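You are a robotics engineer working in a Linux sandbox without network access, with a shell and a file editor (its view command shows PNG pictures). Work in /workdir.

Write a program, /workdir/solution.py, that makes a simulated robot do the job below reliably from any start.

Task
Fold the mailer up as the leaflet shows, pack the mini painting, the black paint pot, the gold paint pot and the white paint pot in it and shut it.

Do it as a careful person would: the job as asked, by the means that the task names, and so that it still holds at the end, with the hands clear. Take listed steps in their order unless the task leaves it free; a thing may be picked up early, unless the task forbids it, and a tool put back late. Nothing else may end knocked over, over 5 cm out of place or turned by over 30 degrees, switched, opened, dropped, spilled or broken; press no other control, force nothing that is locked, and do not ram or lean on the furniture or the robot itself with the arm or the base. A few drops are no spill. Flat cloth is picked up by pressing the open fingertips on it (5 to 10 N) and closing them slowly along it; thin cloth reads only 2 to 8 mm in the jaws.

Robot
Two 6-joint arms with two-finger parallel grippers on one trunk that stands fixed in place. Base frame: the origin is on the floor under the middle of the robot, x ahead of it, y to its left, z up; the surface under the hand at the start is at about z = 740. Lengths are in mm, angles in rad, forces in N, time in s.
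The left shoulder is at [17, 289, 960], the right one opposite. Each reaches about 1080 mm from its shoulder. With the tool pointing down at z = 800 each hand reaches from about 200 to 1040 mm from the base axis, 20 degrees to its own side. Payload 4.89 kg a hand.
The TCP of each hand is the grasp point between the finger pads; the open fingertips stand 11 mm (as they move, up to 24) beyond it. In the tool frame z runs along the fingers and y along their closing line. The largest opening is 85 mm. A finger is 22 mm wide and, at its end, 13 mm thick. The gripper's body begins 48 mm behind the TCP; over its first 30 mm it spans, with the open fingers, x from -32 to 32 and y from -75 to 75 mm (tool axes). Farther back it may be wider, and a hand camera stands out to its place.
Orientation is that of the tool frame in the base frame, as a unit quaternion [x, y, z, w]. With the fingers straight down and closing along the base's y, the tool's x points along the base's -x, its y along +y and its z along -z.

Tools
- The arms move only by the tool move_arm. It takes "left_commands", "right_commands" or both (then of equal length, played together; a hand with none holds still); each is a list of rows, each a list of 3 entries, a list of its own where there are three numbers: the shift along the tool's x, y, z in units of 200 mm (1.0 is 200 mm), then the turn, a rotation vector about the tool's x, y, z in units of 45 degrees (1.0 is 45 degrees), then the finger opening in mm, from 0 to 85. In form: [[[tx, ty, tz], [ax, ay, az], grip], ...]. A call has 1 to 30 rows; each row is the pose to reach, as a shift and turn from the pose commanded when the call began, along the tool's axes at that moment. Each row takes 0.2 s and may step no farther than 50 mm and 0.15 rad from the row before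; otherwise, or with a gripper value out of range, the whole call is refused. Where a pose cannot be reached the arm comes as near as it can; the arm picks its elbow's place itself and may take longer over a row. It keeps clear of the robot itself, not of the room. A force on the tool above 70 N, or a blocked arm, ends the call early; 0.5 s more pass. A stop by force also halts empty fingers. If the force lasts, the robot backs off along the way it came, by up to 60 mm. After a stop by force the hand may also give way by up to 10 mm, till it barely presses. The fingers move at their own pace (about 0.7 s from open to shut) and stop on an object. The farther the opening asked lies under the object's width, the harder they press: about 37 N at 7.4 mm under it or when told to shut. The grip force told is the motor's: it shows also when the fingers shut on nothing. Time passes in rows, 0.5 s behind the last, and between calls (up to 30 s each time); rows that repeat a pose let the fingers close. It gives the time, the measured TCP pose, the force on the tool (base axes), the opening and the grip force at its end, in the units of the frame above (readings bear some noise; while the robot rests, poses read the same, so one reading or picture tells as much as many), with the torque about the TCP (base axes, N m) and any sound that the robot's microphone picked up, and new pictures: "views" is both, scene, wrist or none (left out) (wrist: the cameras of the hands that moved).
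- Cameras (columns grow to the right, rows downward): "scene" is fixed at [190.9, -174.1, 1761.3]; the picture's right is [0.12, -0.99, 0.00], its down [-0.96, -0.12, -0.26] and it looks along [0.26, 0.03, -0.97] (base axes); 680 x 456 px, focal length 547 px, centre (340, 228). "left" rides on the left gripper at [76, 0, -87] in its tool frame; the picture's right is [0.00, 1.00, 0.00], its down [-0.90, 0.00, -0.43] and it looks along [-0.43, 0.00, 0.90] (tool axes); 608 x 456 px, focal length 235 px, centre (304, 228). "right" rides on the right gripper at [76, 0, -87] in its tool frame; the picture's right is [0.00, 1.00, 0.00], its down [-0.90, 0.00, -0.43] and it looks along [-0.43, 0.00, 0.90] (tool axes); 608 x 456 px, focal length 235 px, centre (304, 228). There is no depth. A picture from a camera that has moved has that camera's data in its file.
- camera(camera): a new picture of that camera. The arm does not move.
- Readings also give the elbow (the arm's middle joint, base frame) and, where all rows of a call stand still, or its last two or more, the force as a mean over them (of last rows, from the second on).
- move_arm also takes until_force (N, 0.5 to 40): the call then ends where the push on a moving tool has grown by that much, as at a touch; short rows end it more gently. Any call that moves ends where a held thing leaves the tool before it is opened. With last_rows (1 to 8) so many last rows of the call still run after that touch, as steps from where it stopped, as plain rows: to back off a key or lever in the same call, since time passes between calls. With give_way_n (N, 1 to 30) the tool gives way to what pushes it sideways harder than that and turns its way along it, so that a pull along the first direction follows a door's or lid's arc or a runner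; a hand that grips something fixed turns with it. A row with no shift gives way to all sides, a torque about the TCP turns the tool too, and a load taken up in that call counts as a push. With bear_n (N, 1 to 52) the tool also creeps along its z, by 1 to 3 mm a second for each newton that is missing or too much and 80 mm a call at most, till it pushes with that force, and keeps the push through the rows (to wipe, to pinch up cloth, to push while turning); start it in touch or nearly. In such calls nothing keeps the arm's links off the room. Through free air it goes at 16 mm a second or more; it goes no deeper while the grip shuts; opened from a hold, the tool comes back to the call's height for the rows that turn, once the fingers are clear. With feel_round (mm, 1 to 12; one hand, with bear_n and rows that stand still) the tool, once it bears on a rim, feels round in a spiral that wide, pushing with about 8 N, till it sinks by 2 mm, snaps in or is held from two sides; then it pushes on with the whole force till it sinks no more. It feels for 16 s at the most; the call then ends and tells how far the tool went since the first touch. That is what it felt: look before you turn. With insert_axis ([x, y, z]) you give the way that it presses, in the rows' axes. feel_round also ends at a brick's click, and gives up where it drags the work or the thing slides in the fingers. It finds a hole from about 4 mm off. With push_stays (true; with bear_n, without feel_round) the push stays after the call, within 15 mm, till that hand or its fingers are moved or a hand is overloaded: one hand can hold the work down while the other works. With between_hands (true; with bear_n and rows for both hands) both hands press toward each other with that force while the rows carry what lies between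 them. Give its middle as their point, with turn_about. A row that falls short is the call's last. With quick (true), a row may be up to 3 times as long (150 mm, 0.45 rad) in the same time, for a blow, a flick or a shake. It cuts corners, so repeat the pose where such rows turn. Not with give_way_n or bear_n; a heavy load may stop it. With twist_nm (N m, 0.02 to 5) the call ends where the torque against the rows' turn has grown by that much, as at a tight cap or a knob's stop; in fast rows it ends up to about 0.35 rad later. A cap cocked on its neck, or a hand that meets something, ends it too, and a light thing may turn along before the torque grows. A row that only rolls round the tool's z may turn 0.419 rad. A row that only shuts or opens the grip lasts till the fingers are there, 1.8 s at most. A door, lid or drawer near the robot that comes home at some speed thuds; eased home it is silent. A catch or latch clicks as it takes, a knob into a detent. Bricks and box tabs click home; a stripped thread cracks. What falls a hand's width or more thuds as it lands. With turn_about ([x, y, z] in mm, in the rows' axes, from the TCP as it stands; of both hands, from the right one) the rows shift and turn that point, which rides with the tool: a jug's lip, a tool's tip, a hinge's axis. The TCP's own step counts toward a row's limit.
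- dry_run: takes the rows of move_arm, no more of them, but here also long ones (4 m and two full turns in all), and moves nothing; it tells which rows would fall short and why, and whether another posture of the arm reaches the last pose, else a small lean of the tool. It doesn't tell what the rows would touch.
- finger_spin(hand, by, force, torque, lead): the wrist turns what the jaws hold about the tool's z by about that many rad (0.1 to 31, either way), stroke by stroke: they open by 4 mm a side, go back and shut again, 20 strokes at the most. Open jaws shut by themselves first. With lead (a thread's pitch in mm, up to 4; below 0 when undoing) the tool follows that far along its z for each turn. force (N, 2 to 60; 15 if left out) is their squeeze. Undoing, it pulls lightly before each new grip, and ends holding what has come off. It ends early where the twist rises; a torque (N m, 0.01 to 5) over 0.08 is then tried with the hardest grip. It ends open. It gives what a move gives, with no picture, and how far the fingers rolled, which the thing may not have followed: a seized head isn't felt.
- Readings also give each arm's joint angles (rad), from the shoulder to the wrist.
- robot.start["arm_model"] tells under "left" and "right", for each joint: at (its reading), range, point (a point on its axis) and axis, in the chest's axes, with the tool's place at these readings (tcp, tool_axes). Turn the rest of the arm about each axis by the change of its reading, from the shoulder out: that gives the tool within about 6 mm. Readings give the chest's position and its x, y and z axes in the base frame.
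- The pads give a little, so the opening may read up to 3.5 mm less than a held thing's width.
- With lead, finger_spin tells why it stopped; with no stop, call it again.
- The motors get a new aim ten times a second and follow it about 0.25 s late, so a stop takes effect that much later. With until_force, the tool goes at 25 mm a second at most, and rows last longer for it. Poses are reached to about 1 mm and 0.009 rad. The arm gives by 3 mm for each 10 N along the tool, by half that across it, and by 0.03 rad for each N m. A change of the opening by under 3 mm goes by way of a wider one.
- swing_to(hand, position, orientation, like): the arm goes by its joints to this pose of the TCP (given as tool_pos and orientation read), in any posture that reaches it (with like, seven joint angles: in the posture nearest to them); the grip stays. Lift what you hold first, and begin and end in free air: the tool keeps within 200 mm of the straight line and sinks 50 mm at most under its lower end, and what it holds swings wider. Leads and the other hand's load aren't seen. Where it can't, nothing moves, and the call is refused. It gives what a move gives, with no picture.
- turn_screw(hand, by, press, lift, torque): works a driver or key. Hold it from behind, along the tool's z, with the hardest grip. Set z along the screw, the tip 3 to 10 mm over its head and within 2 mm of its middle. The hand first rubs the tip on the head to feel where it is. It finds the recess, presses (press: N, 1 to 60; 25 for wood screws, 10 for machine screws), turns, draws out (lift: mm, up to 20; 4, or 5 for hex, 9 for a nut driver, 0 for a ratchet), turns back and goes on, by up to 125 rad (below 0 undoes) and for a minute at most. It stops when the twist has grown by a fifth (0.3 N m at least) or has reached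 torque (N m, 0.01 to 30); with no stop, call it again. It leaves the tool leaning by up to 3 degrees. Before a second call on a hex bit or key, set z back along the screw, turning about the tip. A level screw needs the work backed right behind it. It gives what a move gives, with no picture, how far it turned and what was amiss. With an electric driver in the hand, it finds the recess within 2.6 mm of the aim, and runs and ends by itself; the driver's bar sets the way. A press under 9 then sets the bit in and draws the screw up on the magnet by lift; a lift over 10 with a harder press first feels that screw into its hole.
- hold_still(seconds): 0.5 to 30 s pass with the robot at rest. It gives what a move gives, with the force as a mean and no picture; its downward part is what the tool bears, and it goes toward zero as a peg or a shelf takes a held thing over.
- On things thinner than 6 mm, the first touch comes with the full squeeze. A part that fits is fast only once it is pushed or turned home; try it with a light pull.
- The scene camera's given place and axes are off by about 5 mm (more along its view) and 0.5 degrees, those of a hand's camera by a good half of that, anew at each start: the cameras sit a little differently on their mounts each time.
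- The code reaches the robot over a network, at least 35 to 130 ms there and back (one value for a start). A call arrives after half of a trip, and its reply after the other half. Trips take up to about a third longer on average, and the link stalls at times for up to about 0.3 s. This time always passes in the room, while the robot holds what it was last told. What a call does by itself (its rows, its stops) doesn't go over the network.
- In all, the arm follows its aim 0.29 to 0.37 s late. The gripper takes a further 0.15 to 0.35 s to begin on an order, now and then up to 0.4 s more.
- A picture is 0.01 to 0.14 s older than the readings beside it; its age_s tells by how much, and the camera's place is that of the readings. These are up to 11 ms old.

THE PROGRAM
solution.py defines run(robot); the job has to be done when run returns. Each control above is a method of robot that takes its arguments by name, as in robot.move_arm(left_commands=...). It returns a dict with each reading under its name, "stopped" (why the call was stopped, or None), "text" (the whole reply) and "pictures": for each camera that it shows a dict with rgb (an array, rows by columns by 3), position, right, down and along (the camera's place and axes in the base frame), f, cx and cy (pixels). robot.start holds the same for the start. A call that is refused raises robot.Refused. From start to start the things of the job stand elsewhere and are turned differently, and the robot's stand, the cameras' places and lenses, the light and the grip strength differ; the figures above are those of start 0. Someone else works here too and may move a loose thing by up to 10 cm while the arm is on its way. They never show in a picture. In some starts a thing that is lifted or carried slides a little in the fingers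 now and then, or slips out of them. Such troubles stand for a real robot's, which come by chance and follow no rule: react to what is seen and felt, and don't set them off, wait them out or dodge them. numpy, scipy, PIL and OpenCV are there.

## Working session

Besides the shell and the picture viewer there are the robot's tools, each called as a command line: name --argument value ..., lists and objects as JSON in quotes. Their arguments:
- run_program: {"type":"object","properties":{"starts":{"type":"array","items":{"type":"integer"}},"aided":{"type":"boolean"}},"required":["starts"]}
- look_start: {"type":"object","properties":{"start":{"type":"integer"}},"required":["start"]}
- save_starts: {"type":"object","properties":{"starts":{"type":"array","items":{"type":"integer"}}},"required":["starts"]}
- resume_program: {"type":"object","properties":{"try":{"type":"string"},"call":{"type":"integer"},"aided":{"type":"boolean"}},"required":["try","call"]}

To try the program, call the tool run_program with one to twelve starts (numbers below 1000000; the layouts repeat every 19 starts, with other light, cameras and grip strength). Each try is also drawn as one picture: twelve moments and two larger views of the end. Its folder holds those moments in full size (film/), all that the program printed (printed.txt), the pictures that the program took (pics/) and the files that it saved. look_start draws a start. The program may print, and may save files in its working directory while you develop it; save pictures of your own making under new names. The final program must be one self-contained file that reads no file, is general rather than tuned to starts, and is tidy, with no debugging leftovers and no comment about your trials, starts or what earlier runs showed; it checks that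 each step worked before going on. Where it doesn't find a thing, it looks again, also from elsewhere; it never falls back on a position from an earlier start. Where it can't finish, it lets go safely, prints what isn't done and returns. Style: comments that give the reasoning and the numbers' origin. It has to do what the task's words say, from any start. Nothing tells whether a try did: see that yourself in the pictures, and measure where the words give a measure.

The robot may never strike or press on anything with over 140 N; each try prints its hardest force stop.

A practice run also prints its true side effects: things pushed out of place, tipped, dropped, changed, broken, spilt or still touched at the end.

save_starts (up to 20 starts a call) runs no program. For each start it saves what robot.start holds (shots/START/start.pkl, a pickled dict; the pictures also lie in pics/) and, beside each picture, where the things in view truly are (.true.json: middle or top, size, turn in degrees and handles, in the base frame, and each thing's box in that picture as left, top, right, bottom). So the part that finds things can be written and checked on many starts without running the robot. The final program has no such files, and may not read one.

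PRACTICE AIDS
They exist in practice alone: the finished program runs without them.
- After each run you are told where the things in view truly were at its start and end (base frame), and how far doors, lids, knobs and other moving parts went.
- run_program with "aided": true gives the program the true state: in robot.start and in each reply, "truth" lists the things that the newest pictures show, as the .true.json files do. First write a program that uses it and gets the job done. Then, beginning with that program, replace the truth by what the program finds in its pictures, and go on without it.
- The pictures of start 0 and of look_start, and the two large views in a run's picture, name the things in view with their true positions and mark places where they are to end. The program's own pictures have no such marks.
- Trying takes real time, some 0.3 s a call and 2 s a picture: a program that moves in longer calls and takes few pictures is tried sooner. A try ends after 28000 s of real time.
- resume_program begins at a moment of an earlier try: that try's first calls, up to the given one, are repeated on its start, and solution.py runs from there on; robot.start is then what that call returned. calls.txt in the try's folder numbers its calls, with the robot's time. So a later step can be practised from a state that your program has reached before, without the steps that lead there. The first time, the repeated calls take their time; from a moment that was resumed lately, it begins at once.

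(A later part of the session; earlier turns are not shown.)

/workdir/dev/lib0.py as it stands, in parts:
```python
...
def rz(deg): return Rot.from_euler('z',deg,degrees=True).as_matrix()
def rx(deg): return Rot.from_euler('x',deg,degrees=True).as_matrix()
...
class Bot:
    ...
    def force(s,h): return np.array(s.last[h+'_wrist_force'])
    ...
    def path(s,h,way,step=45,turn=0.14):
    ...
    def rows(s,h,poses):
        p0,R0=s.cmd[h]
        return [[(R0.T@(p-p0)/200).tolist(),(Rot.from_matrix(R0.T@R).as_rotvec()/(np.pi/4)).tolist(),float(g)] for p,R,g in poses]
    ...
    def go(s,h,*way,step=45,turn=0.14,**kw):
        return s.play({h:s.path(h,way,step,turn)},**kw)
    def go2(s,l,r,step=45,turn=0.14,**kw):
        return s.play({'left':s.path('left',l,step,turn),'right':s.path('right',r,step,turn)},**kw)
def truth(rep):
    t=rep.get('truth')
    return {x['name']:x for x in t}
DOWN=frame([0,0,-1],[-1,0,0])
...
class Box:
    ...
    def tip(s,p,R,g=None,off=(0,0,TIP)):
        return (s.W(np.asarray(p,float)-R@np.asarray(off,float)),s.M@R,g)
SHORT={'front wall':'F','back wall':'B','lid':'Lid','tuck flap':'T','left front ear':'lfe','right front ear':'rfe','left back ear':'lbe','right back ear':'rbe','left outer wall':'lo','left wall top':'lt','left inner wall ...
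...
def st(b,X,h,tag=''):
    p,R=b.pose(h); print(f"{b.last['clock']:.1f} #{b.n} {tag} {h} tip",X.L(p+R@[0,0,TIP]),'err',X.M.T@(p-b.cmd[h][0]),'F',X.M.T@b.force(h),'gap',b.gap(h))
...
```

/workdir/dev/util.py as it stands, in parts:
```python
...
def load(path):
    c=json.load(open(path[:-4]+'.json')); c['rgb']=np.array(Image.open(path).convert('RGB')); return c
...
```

run_program --starts '[13]' --aided true

```text
start 13: the program ran to its end; ended at 97 s after 63 calls; force stops 0; side effects: mailer is still touched; picture: runs/005_start13/film.png
truly, at the start (base frame, mm): mailer middle [538.0, 237.0, 741.0], turned -95.0 degrees; mini painting middle [524.0, -117.0, 754.0], turned 170.0 degrees; mailer inside top [542.0, 237.0, 743.0], turned -95.0 degrees; black paint pot middle [631.0, -82.0, 758.0], turned 158.0 degrees; gold paint pot middle [612.0, -157.0, 758.0], turned 167.0 degrees; white paint pot middle [593.0, -233.0, 758.0], turned 176.0 degrees; mailer left back ear middle [625.0, 340.0, 741.0], turned to 0.0 degrees (shut 90.0, open 0.0); mailer left outer wall middle [548.0, 355.0, 741.0], turned to -0.0 degrees (shut 90.0, open 0.0); mailer left wall top middle [551.0, 386.0, 741.0], turned to -0.0 degrees (shut 90.0, open 0.0); mailer left inner wall middle [553.0, 416.0, 741.0], turned to -0.0 degrees (shut 90.0, open 0.0); mailer left lid wing middle [703.0, 322.0, 741.0], turned to 0.0 degrees (shut 90.0, open 0.0); mailer back wall middle [617.0, 230.0, 741.0], turned to -0.0 degrees (shut 90.0, open 0.0); mailer left front ear middle [470.0, 353.0, 741.0], turned to -0.0 degrees (shut 90.0, open 0.0); mailer lid middle [694.0, 223.0, 741.0], turned to -0.0 degrees (shut 90.0, open 0.0); mailer front wall middle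 [460.0, 244.0, 741.0], turned to 0.0 degrees (shut 90.0, open 0.0); mailer tuck flap middle [767.0, 217.0, 741.0], turned to -0.0 degrees (shut 90.0, open 0.0)
truly, at the end (base frame, mm): mailer middle [541.0, 238.0, 741.0], turned -96.0 degrees; mini painting middle [524.0, -117.0, 754.0], turned 170.0 degrees; mailer inside top [545.0, 237.0, 743.0], turned -96.0 degrees; black paint pot middle [631.0, -82.0, 758.0], turned 158.0 degrees; white paint pot middle [593.0, -233.0, 758.0], turned 176.0 degrees; mailer right outer wall middle [528.0, 120.0, 742.0], turned to 0.1 degrees (shut 90.0, open 0.0); mailer right back ear middle [606.0, 120.0, 742.0], turned to 0.1 degrees (shut 90.0, open 0.0); mailer front wall middle [463.0, 246.0, 742.0], turned to 0.4 degrees (shut 90.0, open 0.0); mailer right wall top middle [525.0, 89.0, 742.0], turned to -0.0 degrees (shut 90.0, open 0.0); mailer back wall middle [620.0, 229.0, 741.0], turned to 0.0 degrees (shut 90.0, open 0.0); mailer left front ear middle [476.0, 355.0, 742.0], turned to 0.0 degrees (shut 90.0, open 0.0); mailer right front ear middle [452.0, 137.0, 742.0], turned to 0.0 degrees (shut 90.0, open 0.0); mailer right inner wall middle [522.0, 59.0, 742.0], turned to -0.0 degrees (shut 90.0, open 0.0); mailer right lid wing middle [686.0, 122.0, 742.0], turned to 0.0 degrees (shut 90.0, open 0.0); mailer lid middle [697.0, 220.0, 742.0], turned to -0.0 degrees (shut 90.0, open 0.0); mailer left outer wall middle [554.0, 356.0, 742.0], turned to 0.0 degrees (shut 90.0, open 0.0)
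truly, parts that move: mailer left back ear turns from 90 (shut) to 0 (open) degrees: 0 at the start, 0 to 0 on the way, 0 at the end; mailer left outer wall turns from 90 (shut) to 0 (open) degrees: -0 at the start, -0 to -0 on the way, 0 at the end; mailer left wall top turns from 90 (shut) to 0 (open) degrees: -0 at the start, -0 to -0 on the way, -0 at the end; mailer left inner wall turns from 90 (shut) to 0 (open) degrees: -0 at the start, -0 to -0 on the way, -0 at the end; mailer left lid wing turns from 90 (shut) to 0 (open) degrees: 0 at the start, 0 to 0 on the way, 0 at the end; mailer back wall turns from 90 (shut) to 0 (open) degrees: -0 at the start, -0 to -0 on the way, 0 at the end; mailer left front ear turns from 90 (shut) to 0 (open) degrees: -0 at the start, -0 to -0 on the way, 0 at the end; mailer lid turns from 90 (shut) to 0 (open) degrees: -0 at the start, -0 to -0 on the way, -0 at the end
0 ri=-0 rw=0 | [541.0, 238.0, 741.0] -96.0 t0
  SEE 25 10 s later F=0 B=0 Lid=-0 lfe=0 rfe=0 rbe=0 ro=0 rt=-0 ri=-0 rw=0 | [541.0, 238.0, 741.0] -96.0 t0
37.8 #27 -90 left tip [-39.9 -89.6  19.7] err [ 0.1  0.5 -0.3] F [-0.7  0.  -1.1] gap 0.1
[-0.16, 0.14, 0.11]
  SEE 28 pushed F=0 B=0 lfe=0 rfe=0 rbe=0 lo=0 ro=0 rt=-0 ri=-0 rw=0 | [541.0, 238.0, 741.0] -96.0 t0
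  SEE 30 released F=0 B=0 Lid=-0 lfe=0 rfe=0 rbe=0 ro=0 rt=-0 ri=-0 rw=0 | [541.0, 238.0, 741.0] -96.0 t0
42.9 #32 -80 left tip [-40.3 -80.   19.3] err [-0.3  0.1 -0.7] F [ 0.7 -0.  -0.6] gap 0.1
[0.18, -0.14, -0.01]
  SEE 33 pushed F=0 B=0 lfe=0 rfe=0 rbe=0 lo=0 ro=0 rt=-0 ri=-0 rw=0 | [541.0, 238.0, 741.0] -96.0 t0
  SEE 35 released F=0 B=0 Lid=-0 lfe=0 rfe=0 rbe=0 ro=0 rt=-0 ri=-0 rw=0 | [541.0, 238.0, 741.0] -96.0 t0
48.1 #37 -70 left tip [-40.3 -70.8  20.7] err [-0.3 -0.8  0.7] F [ 0.4 -0.2 -0.1] gap 0.1
[-0.18, 0.25, 0.08]
  SEE 38 pushed F=0 B=0 lfe=0 rfe=0 rbe=0 lo=0 ro=0 rt=-0 ri=-0 rw=0 | [541.0, 238.0, 741.0] -96.0 t0
  SEE 40 released F=0 B=0 Lid=-0 lfe=0 rfe=0 rbe=0 ro=0 rt=-0 ri=-0 rw=0 | [541.0, 238.0, 741.0] -96.0 t0
53.8 #42 -62 left tip [-39.6 -61.7  19.6] err [ 0.4  0.3 -0.4] F [-0.1  0.1  0.5] gap 0.1
[-0.05, 0.14, -0.19]
  SEE 43 pushed F=0 B=0 lfe=0 rfe=0 rbe=0 lo=0 lt=-0 ro=0 rt=-0 ri=-0 | [541.0, 238.0, 741.0] -96.0 t0
  SEE 45 released F=0 B=0 Lid=-0 lfe=0 rfe=0 rbe=0 ro=0 rt=-0 ri=-0 rw=0 | [541.0, 238.0, 741.0] -96.0 t0
59.9 #47 -52 left tip [-40.3 -52.4  30.6] err [-0.3 -0.3  0.6] F [-0.2 -0.2  0.2] gap 0.1
[-0.11, -0.09, -0.26]
  SEE 48 pushed F=0 B=0 lfe=0 rfe=0 rbe=0 lo=0 lt=-0 ro=0 rt=-0 ri=-0 | [541.0, 238.0, 741.0] -96.0 t0
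  SEE 50 released F=0 B=0 Lid=-0 lfe=0 rfe=0 rbe=0 ro=0 rt=-0 ri=-0 rw=0 | [541.0, 238.0, 741.0] -96.0 t0
66.6 #52 -42 left tip [-39.1 -41.6  31.7] err [1.  0.4 1.7] F [ 0.3 -0.1 -0.4] gap 0.1
[0.28, -0.22, -0.34]
  SEE 53 pushed F=0 B=0 lfe=0 rfe=0 rbe=0 lo=0 lt=-0 ro=0 rt=-0 ri=-0 | [541.0, 238.0, 741.0] -96.0 t0
  SEE 55 released F=0 B=0 Lid=-0 lfe=0 rfe=0 rbe=0 ro=0 rt=-0 ri=-0 rw=0 | [541.0, 238.0, 741.0] -96.0 t0
73.7 #57 -32 left tip [-38.8 -32.3  30.4] err [ 1.3 -0.3  0.4] F [ 0.8 -0.6  0.3] gap 0.1
[0.08, -0.09, -0.38]
  SEE 58 pushed F=0 B=0 lfe=0 rfe=0 rbe=0 lo=0 lt=-0 ro=0 rt=-0 ri=-0 rw=0 | [541.0, 238.0, 741.0] -96.0 t0
  SEE 60 released F=0 B=0 Lid=-0 lfe=0 rfe=0 rbe=0 ro=0 rt=-0 ri=-0 rw=0 | [541.0, 238.0, 741.0] -96.0 t0
  SEE 61 20 s later F=0 B=0 Lid=-0 lfe=0 rfe=0 rbe=0 ro=0 rt=-0 ri=-0 rw=0 | [541.0, 238.0, 741.0] -96.0 t0
```

```bash
cd /workdir; cut -c1-200 $(ls -d runs/* | tail -1)/printed.txt | head -30
```

```text
/workdir/runs/005_start13 True
5.8 #2  right tip [55.5 24.5  5.1] err [ 0.6 -0.5 10. ] F [ 2.8 -4.2 19.9] gap 0.1
7.3 #3  left tip [ -40.6 -126.5    1.6] err [-0.5 -1.6  0.8] F [ 0.4  0.5 -0.3] gap 0.1
8.4 #4 -117 left tip [ -39.7 -117.3    1.6] err [ 0.4 -0.4  0.8] F [0.3 0.3 0.2] gap 0.1
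9.3 #5 -115 left tip [ -39.5 -117.2    0.9] err [ 0.6 -2.2  0.1] F [-1.3 -3.8  1.1] gap 0.1
10.3 #6 -114 left tip [ -40.4 -116.4    0.4] err [-0.3 -2.3 -0.4] F [ 0.5 -4.5  1.3] gap 0.1
11.2 #7 -113 left tip [ -40.6 -115.5    0.3] err [-0.5 -2.3 -0.5] F [-1.7 -5.7  1.5] gap 0.1
12.0 #8 -112 left tip [ -40.8 -115.     0.3] err [-0.8 -2.8 -0.5] F [-1.  -5.8  2. ] gap 0.1
12.9 #9 -111 left tip [ -40.7 -114.7    0. ] err [-0.6 -3.5 -0.8] F [-3.4 -7.2  1.6] gap 0.1
13.8 #10 3 left tip [ -40.5 -114.1    2.8] err [-0.3 -3.  -0.5] F [-3.8 -6.6  0. ] gap 0.1
  SEE 11  F=2 B=0 lfe=0 rfe=0 rbe=0 lo=0 ro=0 rt=-0 ri=-0 rw=0 | [541.0, 237.0, 741.0] -96.0 t0
14.8 #12 6 left tip [ -40.7 -113.7    5.6] err [-0.7 -2.8 -0.3] F [-0.1 -3.  -1.2] gap 0.1
  SEE 13  F=5 B=0 lfe=0 rfe=0 rbe=0 lo=0 ro=0 rt=-0 ri=-0 rw=0 | [541.0, 237.0, 741.0] -96.0 t0
16.0 #14 10 left tip [ -39.6 -112.6    7.9] err [ 0.4 -2.1 -1.4] F [-1.9 -5.   0.1] gap 0.1
  SEE 15  F=6 B=0 lfe=0 rfe=0 rbe=0 lo=0 ro=0 rt=-0 ri=-0 rw=0 | [541.0, 238.0, 741.0] -96.0 t0
17.4 #16 20 left tip [ -39.7 -108.2   18. ] err [ 0.4 -0.1  0.5] F [-1.1  0.2  0.1] gap 0.1
  SEE 17  F=0 B=0 lfe=0 rfe=0 rbe=0 lo=0 ro=0 rt=-0 ri=-0 rw=0 | [541.0, 238.0, 741.0] -96.0 t0
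18.8 #18 30 left tip [ -39.6 -105.3   26. ] err [ 0.4 -0.8  0.9] F [ 0.2  0.  -0.1] gap 0.1
  SEE 19  F=0 B=0 lfe=0 rfe=0 rbe=0 lo=0 ro=0 rt=-0 ri=-0 rw=0 | [541.0, 238.0, 741.0] -96.0 t0
20.6 #20 45 left tip [-39.8 -96.4  35.5] err [0.3 0.3 0.3] F [ 0.7  0.5 -0.3] gap 0.1
  SEE 21  F=0 B=0 lfe=0 rfe=0 rbe=0 lo=0 ro=0 rt=-0 ri=-0 rw=0 | [541.0, 238.0, 741.0] -96.0 t0
  SEE 22  F=0 B=0 lfe=0 rfe=0 rbe=0 lo=0 ro=0 rt=-0 ri=-0 rw=0 | [541.0, 238.0, 741.0] -96.0 t0
  SEE 24 released F=0 B=0 Lid=-0 lfe=0 rfe=0 rbe=0 ro=0 rt=-0 ri=-0 rw=0 | [541.0, 238.0, 741.0] -96.0 t0
  SEE 25 10 s later F=0 B=0 Lid=-0 lfe=0 rfe=0 rbe=0 ro=0 rt=-0 ri=-0 rw=0 | [541.0, 238.0, 741.0] -96.0 t0
37.8 #27 -90 left tip [-39.9 -89.6  19.7] err [ 0.1  0.5 -0.3] F [-0.7  0.  -1.1] gap 0.1
[-0.16, 0.14, 0.11]
  SEE 28 pushed F=0 B=0 lfe=0 rfe=0 rbe=0 lo=0 ro=0 rt=-0 ri=-0 rw=0 | [541.0, 238.0, 741.0] -96.0 t0
  SEE 30 released F=0 B=0 Lid=-0 lfe=0 rfe=0 rbe=0 ro=0 rt=-0 ri=-0 rw=0 | [541.0, 238.0, 741.0] -96.0 t0
42.9 #32 -80 left tip [-40.3 -80.   19.3] err [-0.3  0.1 -0.7] F [ 0.7 -0.  -0.6] gap 0.1
[0.18, -0.14, -0.01]
```

```bash
cd /workdir; cat >> dev/lib0.py <<'EOF'
_log=open('log.txt','w')
def print(*a,**k):
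    _log.write(' '.join(str(x) for x in a)+'\n'); _log.flush()
def ang1(b,keys,cam='scene'):
    r=b.r.camera(camera=cam); b.n+=1; T=truth(r); m=T.get('mailer',{})
    return ' '.join(f"{v}={T['mailer '+k]['now']:.1f}" for k,v in SHORT.items() if 'mailer '+k in T and v in keys.split())+f" {m.get('centre')} {m.get('yaw')} t{m.get('tilt')}"
EOF
cat > dev/e2.py <<'EOF'
def run(robot):
    b=Bot(robot)
    m=truth(robot.start)['mailer']; X=Box(m['centre'],m['yaw'])
    Rr=rx(-20)@DOWN; Rl=DOWN; O=(0,0,11)
    b.go2([X.tip([-20,-125,150],Rl,0),X.tip([-20,-125,15],Rl,0),(None,)],[X.tip([10,35,200],Rr,85,O),X.tip([10,35,25],Rr,85,O),(None,)])
    b.go('right',X.tip([10,35,-5],Rr,85,O),(None,),step=5); st(b,X,'right')
    b.go('left',X.tip([-20,-125,0.3],Rl),(None,),step=5); st(b,X,'left')
    for y in (-115,-113,-111,-110,-109,-108):
        b.go('left',X.tip([-20,y,0.3],Rl),step=5); st(b,X,'left',str(y))
        if (X.M.T@b.force('left'))[1]<-11: break
    Lr=-y-11-51.3
    for a in [3,6,10,15,20,30,45]:
        b.go('left',X.tip([-20,-51.3-11-Lr*np.cos(np.radians(a)),0.3+(Lr+3)*np.sin(np.radians(a))],Rl),step=3); st(b,X,'left',str(a)+' '+ang1(b,'F'))
    robot.camera(camera='left')
    b.go('left',X.tip([-20,-135,45],Rl),step=5); print('released',ang1(b,'F'))
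EOF
cat dev/lib0.py dev/e2.py > solution.py; cat > last.sh <<'EOF'
#!/bin/bash
d=$(ls -d /workdir/runs/* | tail -1); echo $d $(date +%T); cut -c1-220 $d/log.txt | tail -${1:-60}
EOF
chmod +x last.sh
```

```text
(no output)
```

run_program --starts '[13]' --aided true

```text
start 13: the program ran to its end; ended at 22 s after 23 calls; force stops 0; side effects: mailer is still touched; picture: runs/006_start13/film.png
truly, at the start (base frame, mm): mailer middle [538.0, 237.0, 741.0], turned -95.0 degrees; mini painting middle [524.0, -117.0, 754.0], turned 170.0 degrees; mailer inside top [542.0, 237.0, 743.0], turned -95.0 degrees; black paint pot middle [631.0, -82.0, 758.0], turned 158.0 degrees; gold paint pot middle [612.0, -157.0, 758.0], turned 167.0 degrees; white paint pot middle [593.0, -233.0, 758.0], turned 176.0 degrees; mailer left back ear middle [625.0, 340.0, 741.0], turned to 0.0 degrees (shut 90.0, open 0.0); mailer left outer wall middle [548.0, 355.0, 741.0], turned to -0.0 degrees (shut 90.0, open 0.0); mailer left wall top middle [551.0, 386.0, 741.0], turned to -0.0 degrees (shut 90.0, open 0.0); mailer left inner wall middle [553.0, 416.0, 741.0], turned to -0.0 degrees (shut 90.0, open 0.0); mailer left lid wing middle [703.0, 322.0, 741.0], turned to 0.0 degrees (shut 90.0, open 0.0); mailer back wall middle [617.0, 230.0, 741.0], turned to -0.0 degrees (shut 90.0, open 0.0); mailer left front ear middle [470.0, 353.0, 741.0], turned to -0.0 degrees (shut 90.0, open 0.0); mailer lid middle [694.0, 223.0, 741.0], turned to -0.0 degrees (shut 90.0, open 0.0); mailer front wall middle [460.0, 244.0, 741.0], turned to 0.0 degrees (shut 90.0, open 0.0); mailer tuck flap middle [767.0, 217.0, 741.0], turned to -0.0 degrees (shut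 90.0, open 0.0)
truly, at the end (base frame, mm): mailer middle [543.0, 237.0, 741.0], turned -95.0 degrees; mini painting middle [524.0, -117.0, 754.0], turned 170.0 degrees; mailer inside top [547.0, 237.0, 743.0], turned -95.0 degrees; black paint pot middle [631.0, -82.0, 758.0], turned 158.0 degrees; white paint pot middle [593.0, -233.0, 758.0], turned 176.0 degrees; mailer back wall middle [622.0, 230.0, 742.0], turned to 0.4 degrees (shut 90.0, open 0.0); mailer front wall middle [465.0, 245.0, 746.0], turned to 10.2 degrees (shut 90.0, open 0.0); mailer right back ear middle [610.0, 121.0, 742.0], turned to 0.1 degrees (shut 90.0, open 0.0); mailer right outer wall middle [532.0, 120.0, 742.0], turned to 0.9 degrees (shut 90.0, open 0.0); mailer lid middle [699.0, 223.0, 742.0], turned to 0.1 degrees (shut 90.0, open 0.0); mailer left back ear middle [631.0, 340.0, 742.0], turned to 0.1 degrees (shut 90.0, open 0.0); mailer left front ear middle [477.0, 354.0, 746.0], turned to 0.0 degrees (shut 90.0, open 0.0); mailer left outer wall middle [554.0, 355.0, 742.0], turned to 0.8 degrees (shut 90.0, open 0.0); mailer right wall top middle [529.0, 89.0, 742.0], turned to -0.0 degrees (shut 90.0, open 0.0); mailer right lid wing middle [690.0, 124.0, 742.0], turned to 0.0 degrees (shut 90.0, open 0.0); mailer right front ear middle [456.0, 135.0, 746.0], turned to 0.0 degrees (shut 90.0, open 0.0)
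truly, parts that move: mailer left back ear turns from 90 (shut) to 0 (open) degrees: 0 at the start, 0 to 0.1 on the way, 0.1 at the end; mailer left outer wall turns from 90 (shut) to 0 (open) degrees: -0 at the start, -0 to 0.8 on the way, 0.8 at the end; mailer left wall top turns from 90 (shut) to 0 (open) degrees: -0 at the start, -0 to -0 on the way, -0 at the end; mailer left inner wall turns from 90 (shut) to 0 (open) degrees: -0 at the start, -0 to -0 on the way, -0 at the end; mailer left lid wing turns from 90 (shut) to 0 (open) degrees: 0 at the start, 0 to 0 on the way, 0 at the end; mailer back wall turns from 90 (shut) to 0 (open) degrees: -0 at the start, -0 to 5.6 on the way, 0.4 at the end; mailer left front ear turns from 90 (shut) to 0 (open) degrees: -0 at the start, -0 to -0 on the way, 0 at the end; mailer lid turns from 90 (shut) to 0 (open) degrees: -0 at the start, -0 to 0.1 on the way, 0.1 at the end
```

```bash
/workdir/last.sh
```

```text
/workdir/runs/006_start13 09:29:01
6.4 #2  right tip [10.6 30.4 -6.3] err [ 0.6 -0.3 11. ] F [ 6.6 -6.8 23.1] gap 85.4
7.9 #3  left tip [ -20.2 -126.3    1.3] err [-0.2 -1.3  1. ] F [ 0.4  0.5 -0.3] gap 0.1
9.0 #4 -115 left tip [ -19.8 -116.9    1.5] err [ 0.2 -1.8  1.2] F [-1.7 -4.1  0.6] gap 0.1
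9.9 #5 -113 left tip [ -19.7 -116.2    0.4] err [ 0.3 -3.1  0.1] F [-0.6 -7.   2.4] gap 0.1
10.8 #6 -111 left tip [ -20.1 -115.     0.1] err [ 0.  -3.8 -0.2] F [ -1.7 -11.2   2.4] gap 0.1
11.7 #8 3 F=1.2 [541.0, 238.0, 742.0] -95.0 t0 left tip [ -20.3 -114.8    1.4] err [-0.2 -3.7 -1.6] F [-1.2 -8.8 -0.6] gap 0.1
12.6 #10 6 F=2.8 [541.0, 238.0, 742.0] -95.0 t0 left tip [ -20.3 -114.6    4.1] err [-0.2 -3.7 -1.6] F [-0.1 -6.8 -1. ] gap 0.1
13.8 #12 10 F=4.0 [541.0, 238.0, 743.0] -95.0 t2 left tip [ -20.4 -113.8    8.4] err [-0.3 -3.3 -0.9] F [-1.8 -8.7 -0.8] gap 0.1
15.0 #14 15 F=4.6 [541.0, 238.0, 744.0] -95.0 t3 left tip [ -20.8 -113.5   12.4] err [-0.7 -3.9 -1.3] F [-1.4 -8.1  0.2] gap 0.1
16.2 #16 20 F=5.9 [542.0, 238.0, 745.0] -95.0 t4 left tip [ -20.9 -112.6   15.9] err [-0.8 -4.2 -2.1] F [ -2.2 -10.9  -0.6] gap 0.1
17.6 #18 30 F=9.2 [543.0, 238.0, 746.0] -95.0 t6 left tip [ -20.6 -110.7   24.2] err [-0.5 -5.8 -1.9] F [ -4.1 -15.5   1.5] gap 0.1
19.5 #20 45 F=10.2 [544.0, 237.0, 741.0] -95.0 t0 left tip [-19.6 -96.7  37.2] err [0.5 0.1 0.3] F [0.5 1.8 0.1] gap 0.1
released F=10.2 [543.0, 237.0, 741.0] -95.0 t0
```

```bash
cd /workdir; cat > dev/e2.py <<'EOF'
def tipz(g):
    y=7.5+g/2-13.2
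    return np.sqrt(57.5**2-y*y)-44+11
def run(robot):
    b=Bot(robot)
    m=truth(robot.start)['mailer']; X=Box(m['centre'],m['yaw'])
    Rr=rx(-35)@DOWN; Rl=rz(-90)@DOWN; O=(0,0,11)
    b.go2([X.tip([-20,-125,150],Rl,0),X.tip([-20,-125,15],Rl,0),(None,)],[X.tip([10,-20,200],Rr,85,O),X.tip([10,-20,25],Rr,85,O),(None,)])
    b.go('right',X.tip([10,-20,-3],Rr,85,O),(None,),step=5); st(b,X,'right')
    b.go('left',X.tip([-20,-125,0.3],Rl),(None,),step=5); st(b,X,'left')
    for y in (-112,-110,-108,-107,-106,-105):
        b.go('left',X.tip([-20,y,0.3],Rl),step=5); st(b,X,'left',str(y))
        if (X.M.T@b.force('left'))[1]<-9: break
    Lr=-y-8-51.3
    for a in [6,12,20,30,40]:
        b.go('left',X.tip([-20,-51.3-8-Lr*np.cos(np.radians(a)),0.3+(Lr+3)*np.sin(np.radians(a))],Rl),(None,),(None,),step=3); st(b,X,'left',str(a)+' '+ang1(b,'F')+str(b.last['left_mean force']))
    b.go('left',X.tip([-20,-135,45],Rl),step=5); print('released',ang1(b,'F'))
    m=truth(robot.camera(camera='scene'))['mailer']; X=Box(m['centre'],m['yaw']); b.n+=1
    b.go('right',X.tip([10,0,25],Rr,85,O),X.tip([200,0,150],DOWN,85,O))
    H=np.array([-30,-51.3,1.4])
    def at(a,g,r=40,side=0):
        R=rx(90-a)@Rl; d=np.array([0,-np.cos(np.radians(a)),np.sin(np.radians(a))]); n=np.array([0,np.sin(np.radians(a)),np.cos(np.radians(a))])
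        return X.tip(H+d*r+n*side,R,g,(0,0,23))
    S=rx(50)@Rl; g=30; off=(0,0,tipz(g))
    sgn=np.sign((S@[0,1,0])[2]); off=np.array([0,-sgn*(g/2+8),tipz(g)])
    b.go('left',X.tip([-30,-125,30],S,g,off),X.tip([-30,-125,1.5],S,g,off),(None,),step=15); st(b,X,'left')
    b.go('left',X.tip([-30,-90,1.5],S,g,off),(None,),step=4); st(b,X,'left','scoop '+ang1(b,'F'))
    b.go('left',at(40,g,35,8),step=4); st(b,X,'left','pre '+ang1(b,'F'))
    b.go('left',at(40,0,35),(None,),(None,),(None,),step=4); st(b,X,'left','grip '+ang1(b,'F'))
    a0=40
    for a in (60,90,110,130,150):
        b.go('left',*[at(t,0,35) for t in np.arange(a0+5,a+1,5)],(None,),(None,),(None,)); st(b,X,'left',f'{a} '+ang1(b,'F')+str(X.M.T@b.last['left_wrist_torque']*1000))
        b.go('left',at(a,40,35),(None,),(None,),(None,)); print('  opened',ang1(b,'F'))
        b.go('left',at(a,0,35),(None,),(None,),(None,)); a0=a
    b.go('left',at(a,70,35),(None,),(None,),(None,)); print('  opened',ang1(b,'F'))
    b.go('left',at(a,70,100)); print('  away',ang1(b,'F'))
    robot.hold_still(seconds=20); print('  20 s',ang1(b,'F'))
EOF
cat dev/lib0.py dev/e2.py > solution.py
```

```text
(no output)
```

run_program --starts '[13]' --aided true

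```text
start 13: the program ran to its end; ended at 97 s after 61 calls; force stops 1, the hardest at 86 N; side effects: none; picture: runs/007_start13/film.png
truly, at the start (base frame, mm): mailer middle [538.0, 237.0, 741.0], turned -95.0 degrees; mini painting middle [524.0, -117.0, 754.0], turned 170.0 degrees; mailer inside top [542.0, 237.0, 743.0], turned -95.0 degrees; black paint pot middle [631.0, -82.0, 758.0], turned 158.0 degrees; gold paint pot middle [612.0, -157.0, 758.0], turned 167.0 degrees; white paint pot middle [593.0, -233.0, 758.0], turned 176.0 degrees; mailer left back ear middle [625.0, 340.0, 741.0], turned to 0.0 degrees (shut 90.0, open 0.0); mailer left outer wall middle [548.0, 355.0, 741.0], turned to -0.0 degrees (shut 90.0, open 0.0); mailer left wall top middle [551.0, 386.0, 741.0], turned to -0.0 degrees (shut 90.0, open 0.0); mailer left inner wall middle [553.0, 416.0, 741.0], turned to -0.0 degrees (shut 90.0, open 0.0); mailer left lid wing middle [703.0, 322.0, 741.0], turned to 0.0 degrees (shut 90.0, open 0.0); mailer back wall middle [617.0, 230.0, 741.0], turned to -0.0 degrees (shut 90.0, open 0.0); mailer left front ear middle [470.0, 353.0, 741.0], turned to -0.0 degrees (shut 90.0, open 0.0); mailer lid middle [694.0, 223.0, 741.0], turned to -0.0 degrees (shut 90.0, open 0.0); mailer front wall middle [460.0, 244.0, 741.0], turned to 0.0 degrees (shut 90.0, open 0.0); mailer tuck flap middle [767.0, 217.0, 741.0], turned to -0.0 degrees (shut 90.0, open 0.0)
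truly, at the end (base frame, mm): mailer middle [602.0, 236.0, 742.0], turned -98.0 degrees; mini painting middle [524.0, -117.0, 754.0], turned 170.0 degrees; mailer inside top [606.0, 236.0, 743.0], turned -98.0 degrees; black paint pot middle [631.0, -82.0, 758.0], turned 158.0 degrees; gold paint pot middle [612.0, -157.0, 758.0], turned 167.0 degrees; white paint pot middle [593.0, -233.0, 758.0], turned 176.0 degrees; mailer front wall middle [524.0, 248.0, 742.0], turned to 1.2 degrees (shut 90.0, open 0.0); mailer back wall middle [681.0, 225.0, 742.0], turned to 0.2 degrees (shut 90.0, open 0.0); mailer left outer wall middle [619.0, 354.0, 742.0], turned to 0.5 degrees (shut 90.0, open 0.0); mailer left front ear middle [541.0, 356.0, 743.0], turned to 1.2 degrees (shut 90.0, open 0.0); mailer left back ear middle [695.0, 334.0, 742.0], turned to 1.0 degrees (shut 90.0, open 0.0); mailer left wall top middle [624.0, 384.0, 742.0], turned to 0.0 degrees (shut 90.0, open 0.0); mailer right outer wall middle [585.0, 119.0, 742.0], turned to 0.3 degrees (shut 90.0, open 0.0); mailer right front ear middle [510.0, 139.0, 742.0], turned to 0.7 degrees (shut 90.0, open 0.0); mailer left inner wall middle [628.0, 414.0, 742.0], turned to 0.0 degrees (shut 90.0, open 0.0); mailer right back ear middle [663.0, 117.0, 742.0], turned to 0.8 degrees (shut 90.0, open 0.0)
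truly, parts that move: mailer left back ear turns from 90 (shut) to 0 (open) degrees: 0 at the start, 0 to 1 on the way, 1 at the end; mailer left outer wall turns from 90 (shut) to 0 (open) degrees: -0 at the start, -0 to 1 on the way, 0.5 at the end; mailer left wall top turns from 90 (shut) to 0 (open) degrees: -0 at the start, -0 to 0.1 on the way, 0 at the end; mailer left inner wall turns from 90 (shut) to 0 (open) degrees: -0 at the start, -0 to -0 on the way, 0 at the end; mailer left lid wing turns from 90 (shut) to 0 (open) degrees: 0 at the start, 0 to 0 on the way, 0 at the end; mailer back wall turns from 90 (shut) to 0 (open) degrees: -0 at the start, -0 to 0.2 on the way, 0.2 at the end; mailer left front ear turns from 90 (shut) to 0 (open) degrees: -0 at the start, -0 to 1.4 on the way, 1.2 at the end; mailer lid turns from 90 (shut) to 0 (open) degrees: -0 at the start, -0 to -0 on the way, -0 at the end
```

```bash
/workdir/last.sh
```

```text
/workdir/runs/007_start13 09:32:46
6.4 #2  right tip [ 10.7 -27.3  -2.2] err [ 0.6  0.1 11.5] F [ 6.6 -7.1 26.7] gap 85.4
7.9 #3  left tip [ -19.6 -127.1    2. ] err [ 0.4 -2.1  1.7] F [ 0.4  0.5 -0.3] gap 0.1
9.2 #4 -112 left tip [ -18.9 -113.4    2.6] err [ 1.2 -1.4  2.3] F [ 0.2 -1.8  3.7] gap 0.1
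10.1 #5 -110 left tip [ -19.  -111.4    2.2] err [ 1.1 -1.4  1.9] F [-1.  -3.6  5.5] gap 0.1
11.0 #6 -108 left tip [ -19.3 -109.8    2.2] err [ 0.8 -1.8  1.9] F [ 0.3 -3.3  6.6] gap 0.1
11.9 #7 -107 left tip [ -19.6 -108.5    2.3] err [ 0.5 -1.5  2. ] F [ 2.  -2.8  5.8] gap 0.1
12.7 #8 -106 left tip [ -19.8 -108.     2.3] err [ 0.2 -1.9  2. ] F [ 1.  -5.4  9.6] gap 0.1
13.6 #9 -105 left tip [ -19.5 -106.8    2.6] err [ 0.5 -1.8  2.3] F [-0.3 -2.5  4.9] gap 0.1
15.1 #11 6 F=0.0 [538.0, 237.0, 741.0] -95.0 t0[0.06, 0.17, 0.07] left tip [ -20.3 -106.1    5.6] err [-0.2 -1.4  0.2] F [-0.8 -0.1  0. ] gap 0.1
16.7 #13 12 F=0.0 [538.0, 237.0, 741.0] -95.0 t0[0.12, 0.0, 0.03] left tip [ -20.4 -104.2    9.7] err [-0.4 -0.3 -0.7] F [-0.1 -0.3 -0.9] gap 0.1
18.5 #15 20 F=0.0 [538.0, 237.0, 741.0] -95.0 t0[-0.24, 0.04, 0.25] left tip [ -19.8 -102.7   16.3] err [ 0.3 -0.5 -0.7] F [ 0.2 -0.2  0.1] gap 0.1
20.4 #17 30 F=0.0 [538.0, 237.0, 741.0] -95.0 t0[0.03, 0.05, -0.1] left tip [-20.4 -98.7  25.2] err [-0.4  0.1  0.6] F [ 0.7 -0.5 -0.5] gap 0.1
22.1 #19 40 F=0.0 [538.0, 237.0, 741.0] -95.0 t0[-0.29, -0.11, -0.11] left tip [-19.6 -95.1  32.6] err [ 0.4 -0.9  1. ] F [0.8 0.2 0.4] gap 0.1
released F=0.0 [539.0, 237.0, 741.0] -95.0 t0
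28.7 #24  left tip [ -25.  -121.    43.8] err [ 5.  -2.6 31.3] F [ 0.1 -0.2 -0.4] gap 29.9
31.4 #26 scoop F=0.1 [540.0, 237.0, 742.0] -95.0 t0 left tip [-25.1 -90.2  28.3] err [ 4.9 -6.8 15.7] F [0.5 0.  0.1] gap 29.9
32.8 #28 pre F=0.1 [540.0, 237.0, 742.0] -95.0 t0 left tip [-24.8 -83.6  36.8] err [ 5.3 -2.9 13.9] F [-0.6  0.4  0.7] gap 29.9
34.6 #30 grip F=0.1 [540.0, 237.0, 742.0] -95.0 t0 left tip [-25.  -90.6  33.6] err [ 5.1 -4.8 16.7] F [-0.6  0.1  0.7] gap 0.1
36.8 #32 60 F=0.1 [540.0, 237.0, 742.0] -95.0 t0[19.1 11.7 10. ] left tip [-24.9 -79.4  36.6] err [ 5.1 -1.1  8.9] F [-0.8 -0.4 -0.1] gap 0.1
  opened F=0.1 [540.0, 237.0, 742.0] -95.0 t0
43.7 #37 90 F=0.1 [540.0, 237.0, 742.0] -95.0 t0[-3.5 39.8 10. ] left tip [-24.5 -62.1  33.2] err [ 5.5 -0.5 -4.5] F [-0.3  0.5  0.8] gap 0.0
  opened F=0.1 [540.0, 237.0, 742.0] -95.0 t0
50.2 #42 110 F=0.1 [540.0, 237.0, 742.0] -95.0 t0[-20.8   8.2 -30. ] left tip [-25.5 -52.   26.7] err [  4.6  -3.4 -12.4] F [-0.6 -0.2  0.4] gap 0.1
  opened F=0.1 [540.0, 237.0, 742.0] -95.0 t0
56.5 #47 130 F=0.1 [540.0, 237.0, 741.0] -95.0 t0[190.1   6.6  10. ] left tip [-23.9 -45.8  19.5] err [  6.2  -9.9 -16.3] F [-1.6 -2.   9.8] gap 0.1
  opened F=0.2 [547.0, 236.0, 741.0] -95.0 t0
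STOP stopped in row 5 (left hand): the force on the tool passed its limit at 86 N (the readings are from after the stop); the commanded pose is now the mea
68.3 #52 150 F=0.2 [543.0, 237.0, 741.0] -95.0 t0[100.5  -1.2 -40. ] left tip [-24.6 -39.   30.9] err [0. 0. 0.] F [ 0.7 -0.6  6. ] gap 0.0
  opened F=0.6 [571.0, 239.0, 741.0] -97.0 t0
  opened F=1.1 [584.0, 238.0, 741.0] -98.0 t0
  away F=1.2 [602.0, 236.0, 742.0] -98.0 t0
  20 s F=1.2 [602.0, 236.0, 742.0] -98.0 t0
```

```bash
cd /workdir; cat > dev/kin.py <<'EOF'
import numpy as np
from scipy.spatial.transform import Rotation as Rot
def rod(a,t):
    K=np.array([[0,-a[2],a[1]],[a[2],0,-a[0]],[-a[1],a[0],0]]); return np.eye(3)+np.sin(t)*K+(1-np.cos(t))*K@K
class Arm:
    def __init__(s,start,h):
        m=start['arm_model'][h]; s.idx=[0,1,3,4,5,6]
        s.at=np.array(m['at'])[s.idx]; s.rng=np.array(m['range'])[s.idx]
        s.pt=np.array(m['point'])[s.idx]+[0,0,960]; s.ax=np.array(m['axis'])[s.idx]; s.ax/=np.linalg.norm(s.ax,axis=1)[:,None]
        s.tcp=np.array(m['tcp'])+[0,0,960]; s.R=np.array(m['tool_axes']).T
    def fk(s,q):
        R=np.eye(3); t=np.zeros(3); P=[];A=[]
        for i in range(6):
            P.append(R@s.pt[i]+t); A.append(R@s.ax[i])
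            r=rod(s.ax[i],q[i]-s.at[i]); t=t+R@(s.pt[i]-r@s.pt[i]); R=R@r
        return R@s.tcp+t,R@s.R,np.array(P),np.array(A)
    def ik(s,p,R,q0,n=30):
        q=np.array(q0,float)
        for _ in range(n):
            p1,R1,P,A=s.fk(q); e=np.r_[p-p1,300*Rot.from_matrix(R@R1.T).as_rotvec()]
            if np.abs(e).max()<0.05: break
            J=np.r_[np.cross(A,p1-P).T,300*A.T]
            d=J.T@np.linalg.solve(J@J.T+25*np.eye(6),e); q+=d*min(1,0.3/np.abs(d).max())
        return q,np.linalg.norm(e)
EOF
python3 - <<'EOF'
import sys,pickle; sys.path.insert(0,'dev')
from kin import *
np.set_printoptions(precision=2,suppress=True,linewidth=150)
exec(open('dev/lib0.py').read().split('_log=')[0]); np.set_printoptions(precision=2)
s=pickle.load(open('shots/13/start.pkl','rb')); A=Arm(s,'left')
X=Box([538,237],-95); q=A.at
for a in (0,20,30,40,50):
    p,R,_=X.tip([-30,-125,12],rx(a)@rz(-90)@DOWN); q,e=A.ik(p,R,q); print(a,q,e,A.fk(q)[2][2:].round().tolist())
print(A.rng)
EOF
cat > dev/e3.py <<'EOF'
def run(robot):
    b=Bot(robot)
    m=truth(robot.start)['mailer']; X=Box(m['centre'],m['yaw'])
    Rl=rz(-90)@DOWN
    b.go('left',X.tip([-30,-125,100],Rl,0),X.tip([-30,-125,30],Rl,0),(None,))
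    print(robot.dry_run(left_commands=b.rows('left',b.path('left',[X.tip([-30,-125,30],rx(50)@Rl,0)])))['text'])
    r=b.go('left',X.tip([-30,-125,30],rx(50)@Rl,0),(None,),views='scene'); print(r['text']); print(r.keys()); st(b,X,'left')
    r=robot.dry_run(left_commands=b.rows('left',b.path('left',[X.tip([-30,-125,60],Rl,0)]))); print(r)
EOF
cat dev/lib0.py dev/e3.py > solution.py
```

```text
0 [ 0.02  0.23  2.48  2.71  1.57 -1.63] 7.642404040783571e-05 [[155.0, 411.0, 1374.0], [319.0, 407.0, 1018.0], [316.0, 280.0, 1018.0], [416.0, 278.0, 918.0]]
20 [ 0.    0.35  2.73  3.42  1.54 -1.65] 0.001048783380040534 [[206.0, 413.0, 1359.0], [232.0, 413.0, 968.0], [231.0, 286.0, 968.0], [360.0, 283.0, 908.0]]
30 [-0.01  0.6   2.81  3.94  1.52 -1.66] 0.01128622233397167 [[301.0, 417.0, 1310.0], [195.0, 415.0, 933.0], [197.0, 288.0, 933.0], [333.0, 285.0, 896.0]]
40 [-0.04  0.99  2.85  4.53  1.49 -1.67] 0.005406149665242951 [[416.0, 426.0, 1192.0], [164.0, 417.0, 892.0], [169.0, 290.0, 892.0], [310.0, 287.0, 879.0]]
50 [-0.06  1.36  2.81  5.03  1.46 -1.67] 0.05070325752915019 [[475.0, 439.0, 1050.0], [140.0, 418.0, 847.0], [149.0, 291.0, 847.0], [289.0, 289.0, 859.0]]
[[-2.97  2.97]
 [-1.66  1.95]
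 [ 0.03  2.86]
 [-1.15  4.76]
 [-2.97  2.97]
 [-3.05  3.05]]
```

run_program --starts '[13]' --aided true

```text
start 13: the program ran to its end; ended at 5 s after 4 calls; force stops 0; side effects: none; picture: runs/008_start13/film.png
truly, at the start (base frame, mm): mailer middle [538.0, 237.0, 741.0], turned -95.0 degrees; mini painting middle [524.0, -117.0, 754.0], turned 170.0 degrees; mailer inside top [542.0, 237.0, 743.0], turned -95.0 degrees; black paint pot middle [631.0, -82.0, 758.0], turned 158.0 degrees; gold paint pot middle [612.0, -157.0, 758.0], turned 167.0 degrees; white paint pot middle [593.0, -233.0, 758.0], turned 176.0 degrees; mailer left back ear middle [625.0, 340.0, 741.0], turned to 0.0 degrees (shut 90.0, open 0.0); mailer left outer wall middle [548.0, 355.0, 741.0], turned to -0.0 degrees (shut 90.0, open 0.0); mailer left wall top middle [551.0, 386.0, 741.0], turned to -0.0 degrees (shut 90.0, open 0.0); mailer left inner wall middle [553.0, 416.0, 741.0], turned to -0.0 degrees (shut 90.0, open 0.0); mailer left lid wing middle [703.0, 322.0, 741.0], turned to 0.0 degrees (shut 90.0, open 0.0); mailer back wall middle [617.0, 230.0, 741.0], turned to -0.0 degrees (shut 90.0, open 0.0); mailer left front ear middle [470.0, 353.0, 741.0], turned to -0.0 degrees (shut 90.0, open 0.0); mailer lid middle [694.0, 223.0, 741.0], turned to -0.0 degrees (shut 90.0, open 0.0); mailer front wall middle [460.0, 244.0, 741.0], turned to 0.0 degrees (shut 90.0, open 0.0); mailer tuck flap middle [767.0, 217.0, 741.0], turned to -0.0 degrees (shut 90.0, open 0.0)
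truly, at the end (base frame, mm): mailer middle [538.0, 237.0, 741.0], turned -95.0 degrees; mini painting middle [524.0, -117.0, 754.0], turned 170.0 degrees; mailer inside top [542.0, 237.0, 743.0], turned -95.0 degrees; black paint pot middle [631.0, -82.0, 758.0], turned 158.0 degrees; gold paint pot middle [612.0, -157.0, 758.0], turned 167.0 degrees; white paint pot middle [593.0, -233.0, 758.0], turned 176.0 degrees; mailer front wall middle [460.0, 244.0, 741.0], turned to 0.0 degrees (shut 90.0, open 0.0); mailer left front ear middle [470.0, 353.0, 741.0], turned to -0.0 degrees (shut 90.0, open 0.0); mailer right front ear middle [451.0, 134.0, 741.0], turned to -0.0 degrees (shut 90.0, open 0.0); mailer left outer wall middle [548.0, 355.0, 741.0], turned to -0.0 degrees (shut 90.0, open 0.0); mailer left wall top middle [551.0, 386.0, 741.0], turned to -0.0 degrees (shut 90.0, open 0.0); mailer right outer wall middle [528.0, 119.0, 741.0], turned to -0.0 degrees (shut 90.0, open 0.0); mailer left inner wall middle [553.0, 416.0, 741.0], turned to -0.0 degrees (shut 90.0, open 0.0); mailer back wall middle [617.0, 230.0, 741.0], turned to -0.0 degrees (shut 90.0, open 0.0); mailer right wall top middle [525.0, 88.0, 741.0], turned to -0.0 degrees (shut 90.0, open 0.0); mailer left back ear middle [625.0, 340.0, 741.0], turned to 0.0 degrees (shut 90.0, open 0.0)
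truly, parts that move: mailer left back ear turns from 90 (shut) to 0 (open) degrees: 0 at the start, 0 to 0 on the way, 0 at the end; mailer left outer wall turns from 90 (shut) to 0 (open) degrees: -0 at the start, -0 to -0 on the way, -0 at the end; mailer left wall top turns from 90 (shut) to 0 (open) degrees: -0 at the start, -0 to -0 on the way, -0 at the end; mailer left inner wall turns from 90 (shut) to 0 (open) degrees: -0 at the start, -0 to -0 on the way, -0 at the end; mailer left lid wing turns from 90 (shut) to 0 (open) degrees: 0 at the start, 0 to 0 on the way, 0 at the end; mailer back wall turns from 90 (shut) to 0 (open) degrees: -0 at the start, -0 to -0 on the way, -0 at the end; mailer left front ear turns from 90 (shut) to 0 (open) degrees: -0 at the start, -0 to -0 on the way, -0 at the end; mailer lid turns from 90 (shut) to 0 (open) degrees: -0 at the start, -0 to -0 on the way, -0 at the end
```

```bash
cd /workdir; cut -c1-700 $(ls -d runs/* | tail -1)/log.txt
```

```text
left hand would fall short: row 4, 5, 6, 7 (row 4: the arm would meet the robot's body; short by 2.0 mm and 0.105 rad; no clear posture reaches the last pose from here; it does with the tool turned by [0.105, -0.192, 0.14] rad about the base axes)
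clock: 5.3
left_tool_pos: [407.6, 278.1, 790.2]
left_orientation: [0.723, 0.662, 0.133, 0.146]
left_wrist_force: [0.7, 0.4, 0.2]
left_wrist_torque: [0.02, 0.0, -0.02]
left_finger_gap: 0.1
left_gripper_force: 36.2
left_joint angles: [-0.002, 0.305, 0.0, 2.749, 3.452, 1.536, -1.655]
left_elbow: [188.7, 409.2, 1362.7]
left hand out of reach, approached as far as the arm can: row 4 (row 4: the arm would meet the robot's body; short by 2.0 mm and 0.105 rad)
right_tool_pos: [644.9, -314.1, 1021.7]
right_orientation: [0.0, 1.0, 0.0, 0.0]
right_wrist_force: [0.2, 0.3, 0.8]
right_wrist_torque: [0.03, 0.01, 0.0]
right_finger_gap: 85.0
right_gripper_force: 0.1
right_joint angles: [-0.047, 0.244, 0.0, 1.609, 1.852, 1.571, -0.049]
right_elbow: [161.7, -416.1, 1370.6]
left joints allow a turn about the tool's z of: [1.396, -4.712]
chest position: [-0.0, 0.0, 959.9]
chest axes: [[1.0, 0.0, 0.0], [0.0, 1.0, 0.0], [0.0, 0.0, 1.0]]
dict_keys(['stopped', 'text', 'clock', 'left_tool_pos', 'left_orientation', 'left_wrist_force', 'left_wrist_torque', 'left_finger_gap', 'left_gripper_force', 'left_joint angles', 'left_elbow', 'left hand out of reach, approached as far as the arm can', 'right_tool_pos', 'right_orientation', 'right_wrist_force', 'right_wrist_torque', 'right_finger_gap', 'right_gripper_force', 'right_joint angles', 'right_elbow', "left joints allow a turn about the tool's z of", 'chest position', 'chest axes', 'truth', 'pictures'])
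5.3 #2  left tip [ -29.5 -124.2   28.1] err [0.4 9.9 4.8] F [-0.5  0.7  0.2] gap 0.1
{'stopped': None, 'text': 'every row is in reach', 'every row is in reach': '', 'truth': [{'name': 'mailer', 'centre': [538.0, 237.0, 741.0], 'size': [181.0, 103.0, 3.0], 'yaw': -95.0, 'tilt': 0, 'foot_top_z': [740.0, 743.0]}, {'name': 'mini painting', 'centre': [524.0, -117.0, 754.0], 'size': [50.0, 70.0, 17.0], 'yaw': 170.0, 'tilt': 0, 'foot_top_z': [746.0, 763.0]}, {'name': 'mailer inside', 'top': [542.0, 237.0, 743.0], 'size': [137.0, 76.0], 'yaw': -95.0}, {'name': 'black paint pot', 'centre': [631.0, -82.0, 758.0], 'size': [40.0, 40.0, 24.0], 'yaw': 158.0, 'tilt': 0, 'foot_top_z': [746.0, 769.0]}, {'name': 'gold paint pot', 'centre': [612.0, -157.0, 758.0], 'size': [40.0, 40.0, 24.0], '
```

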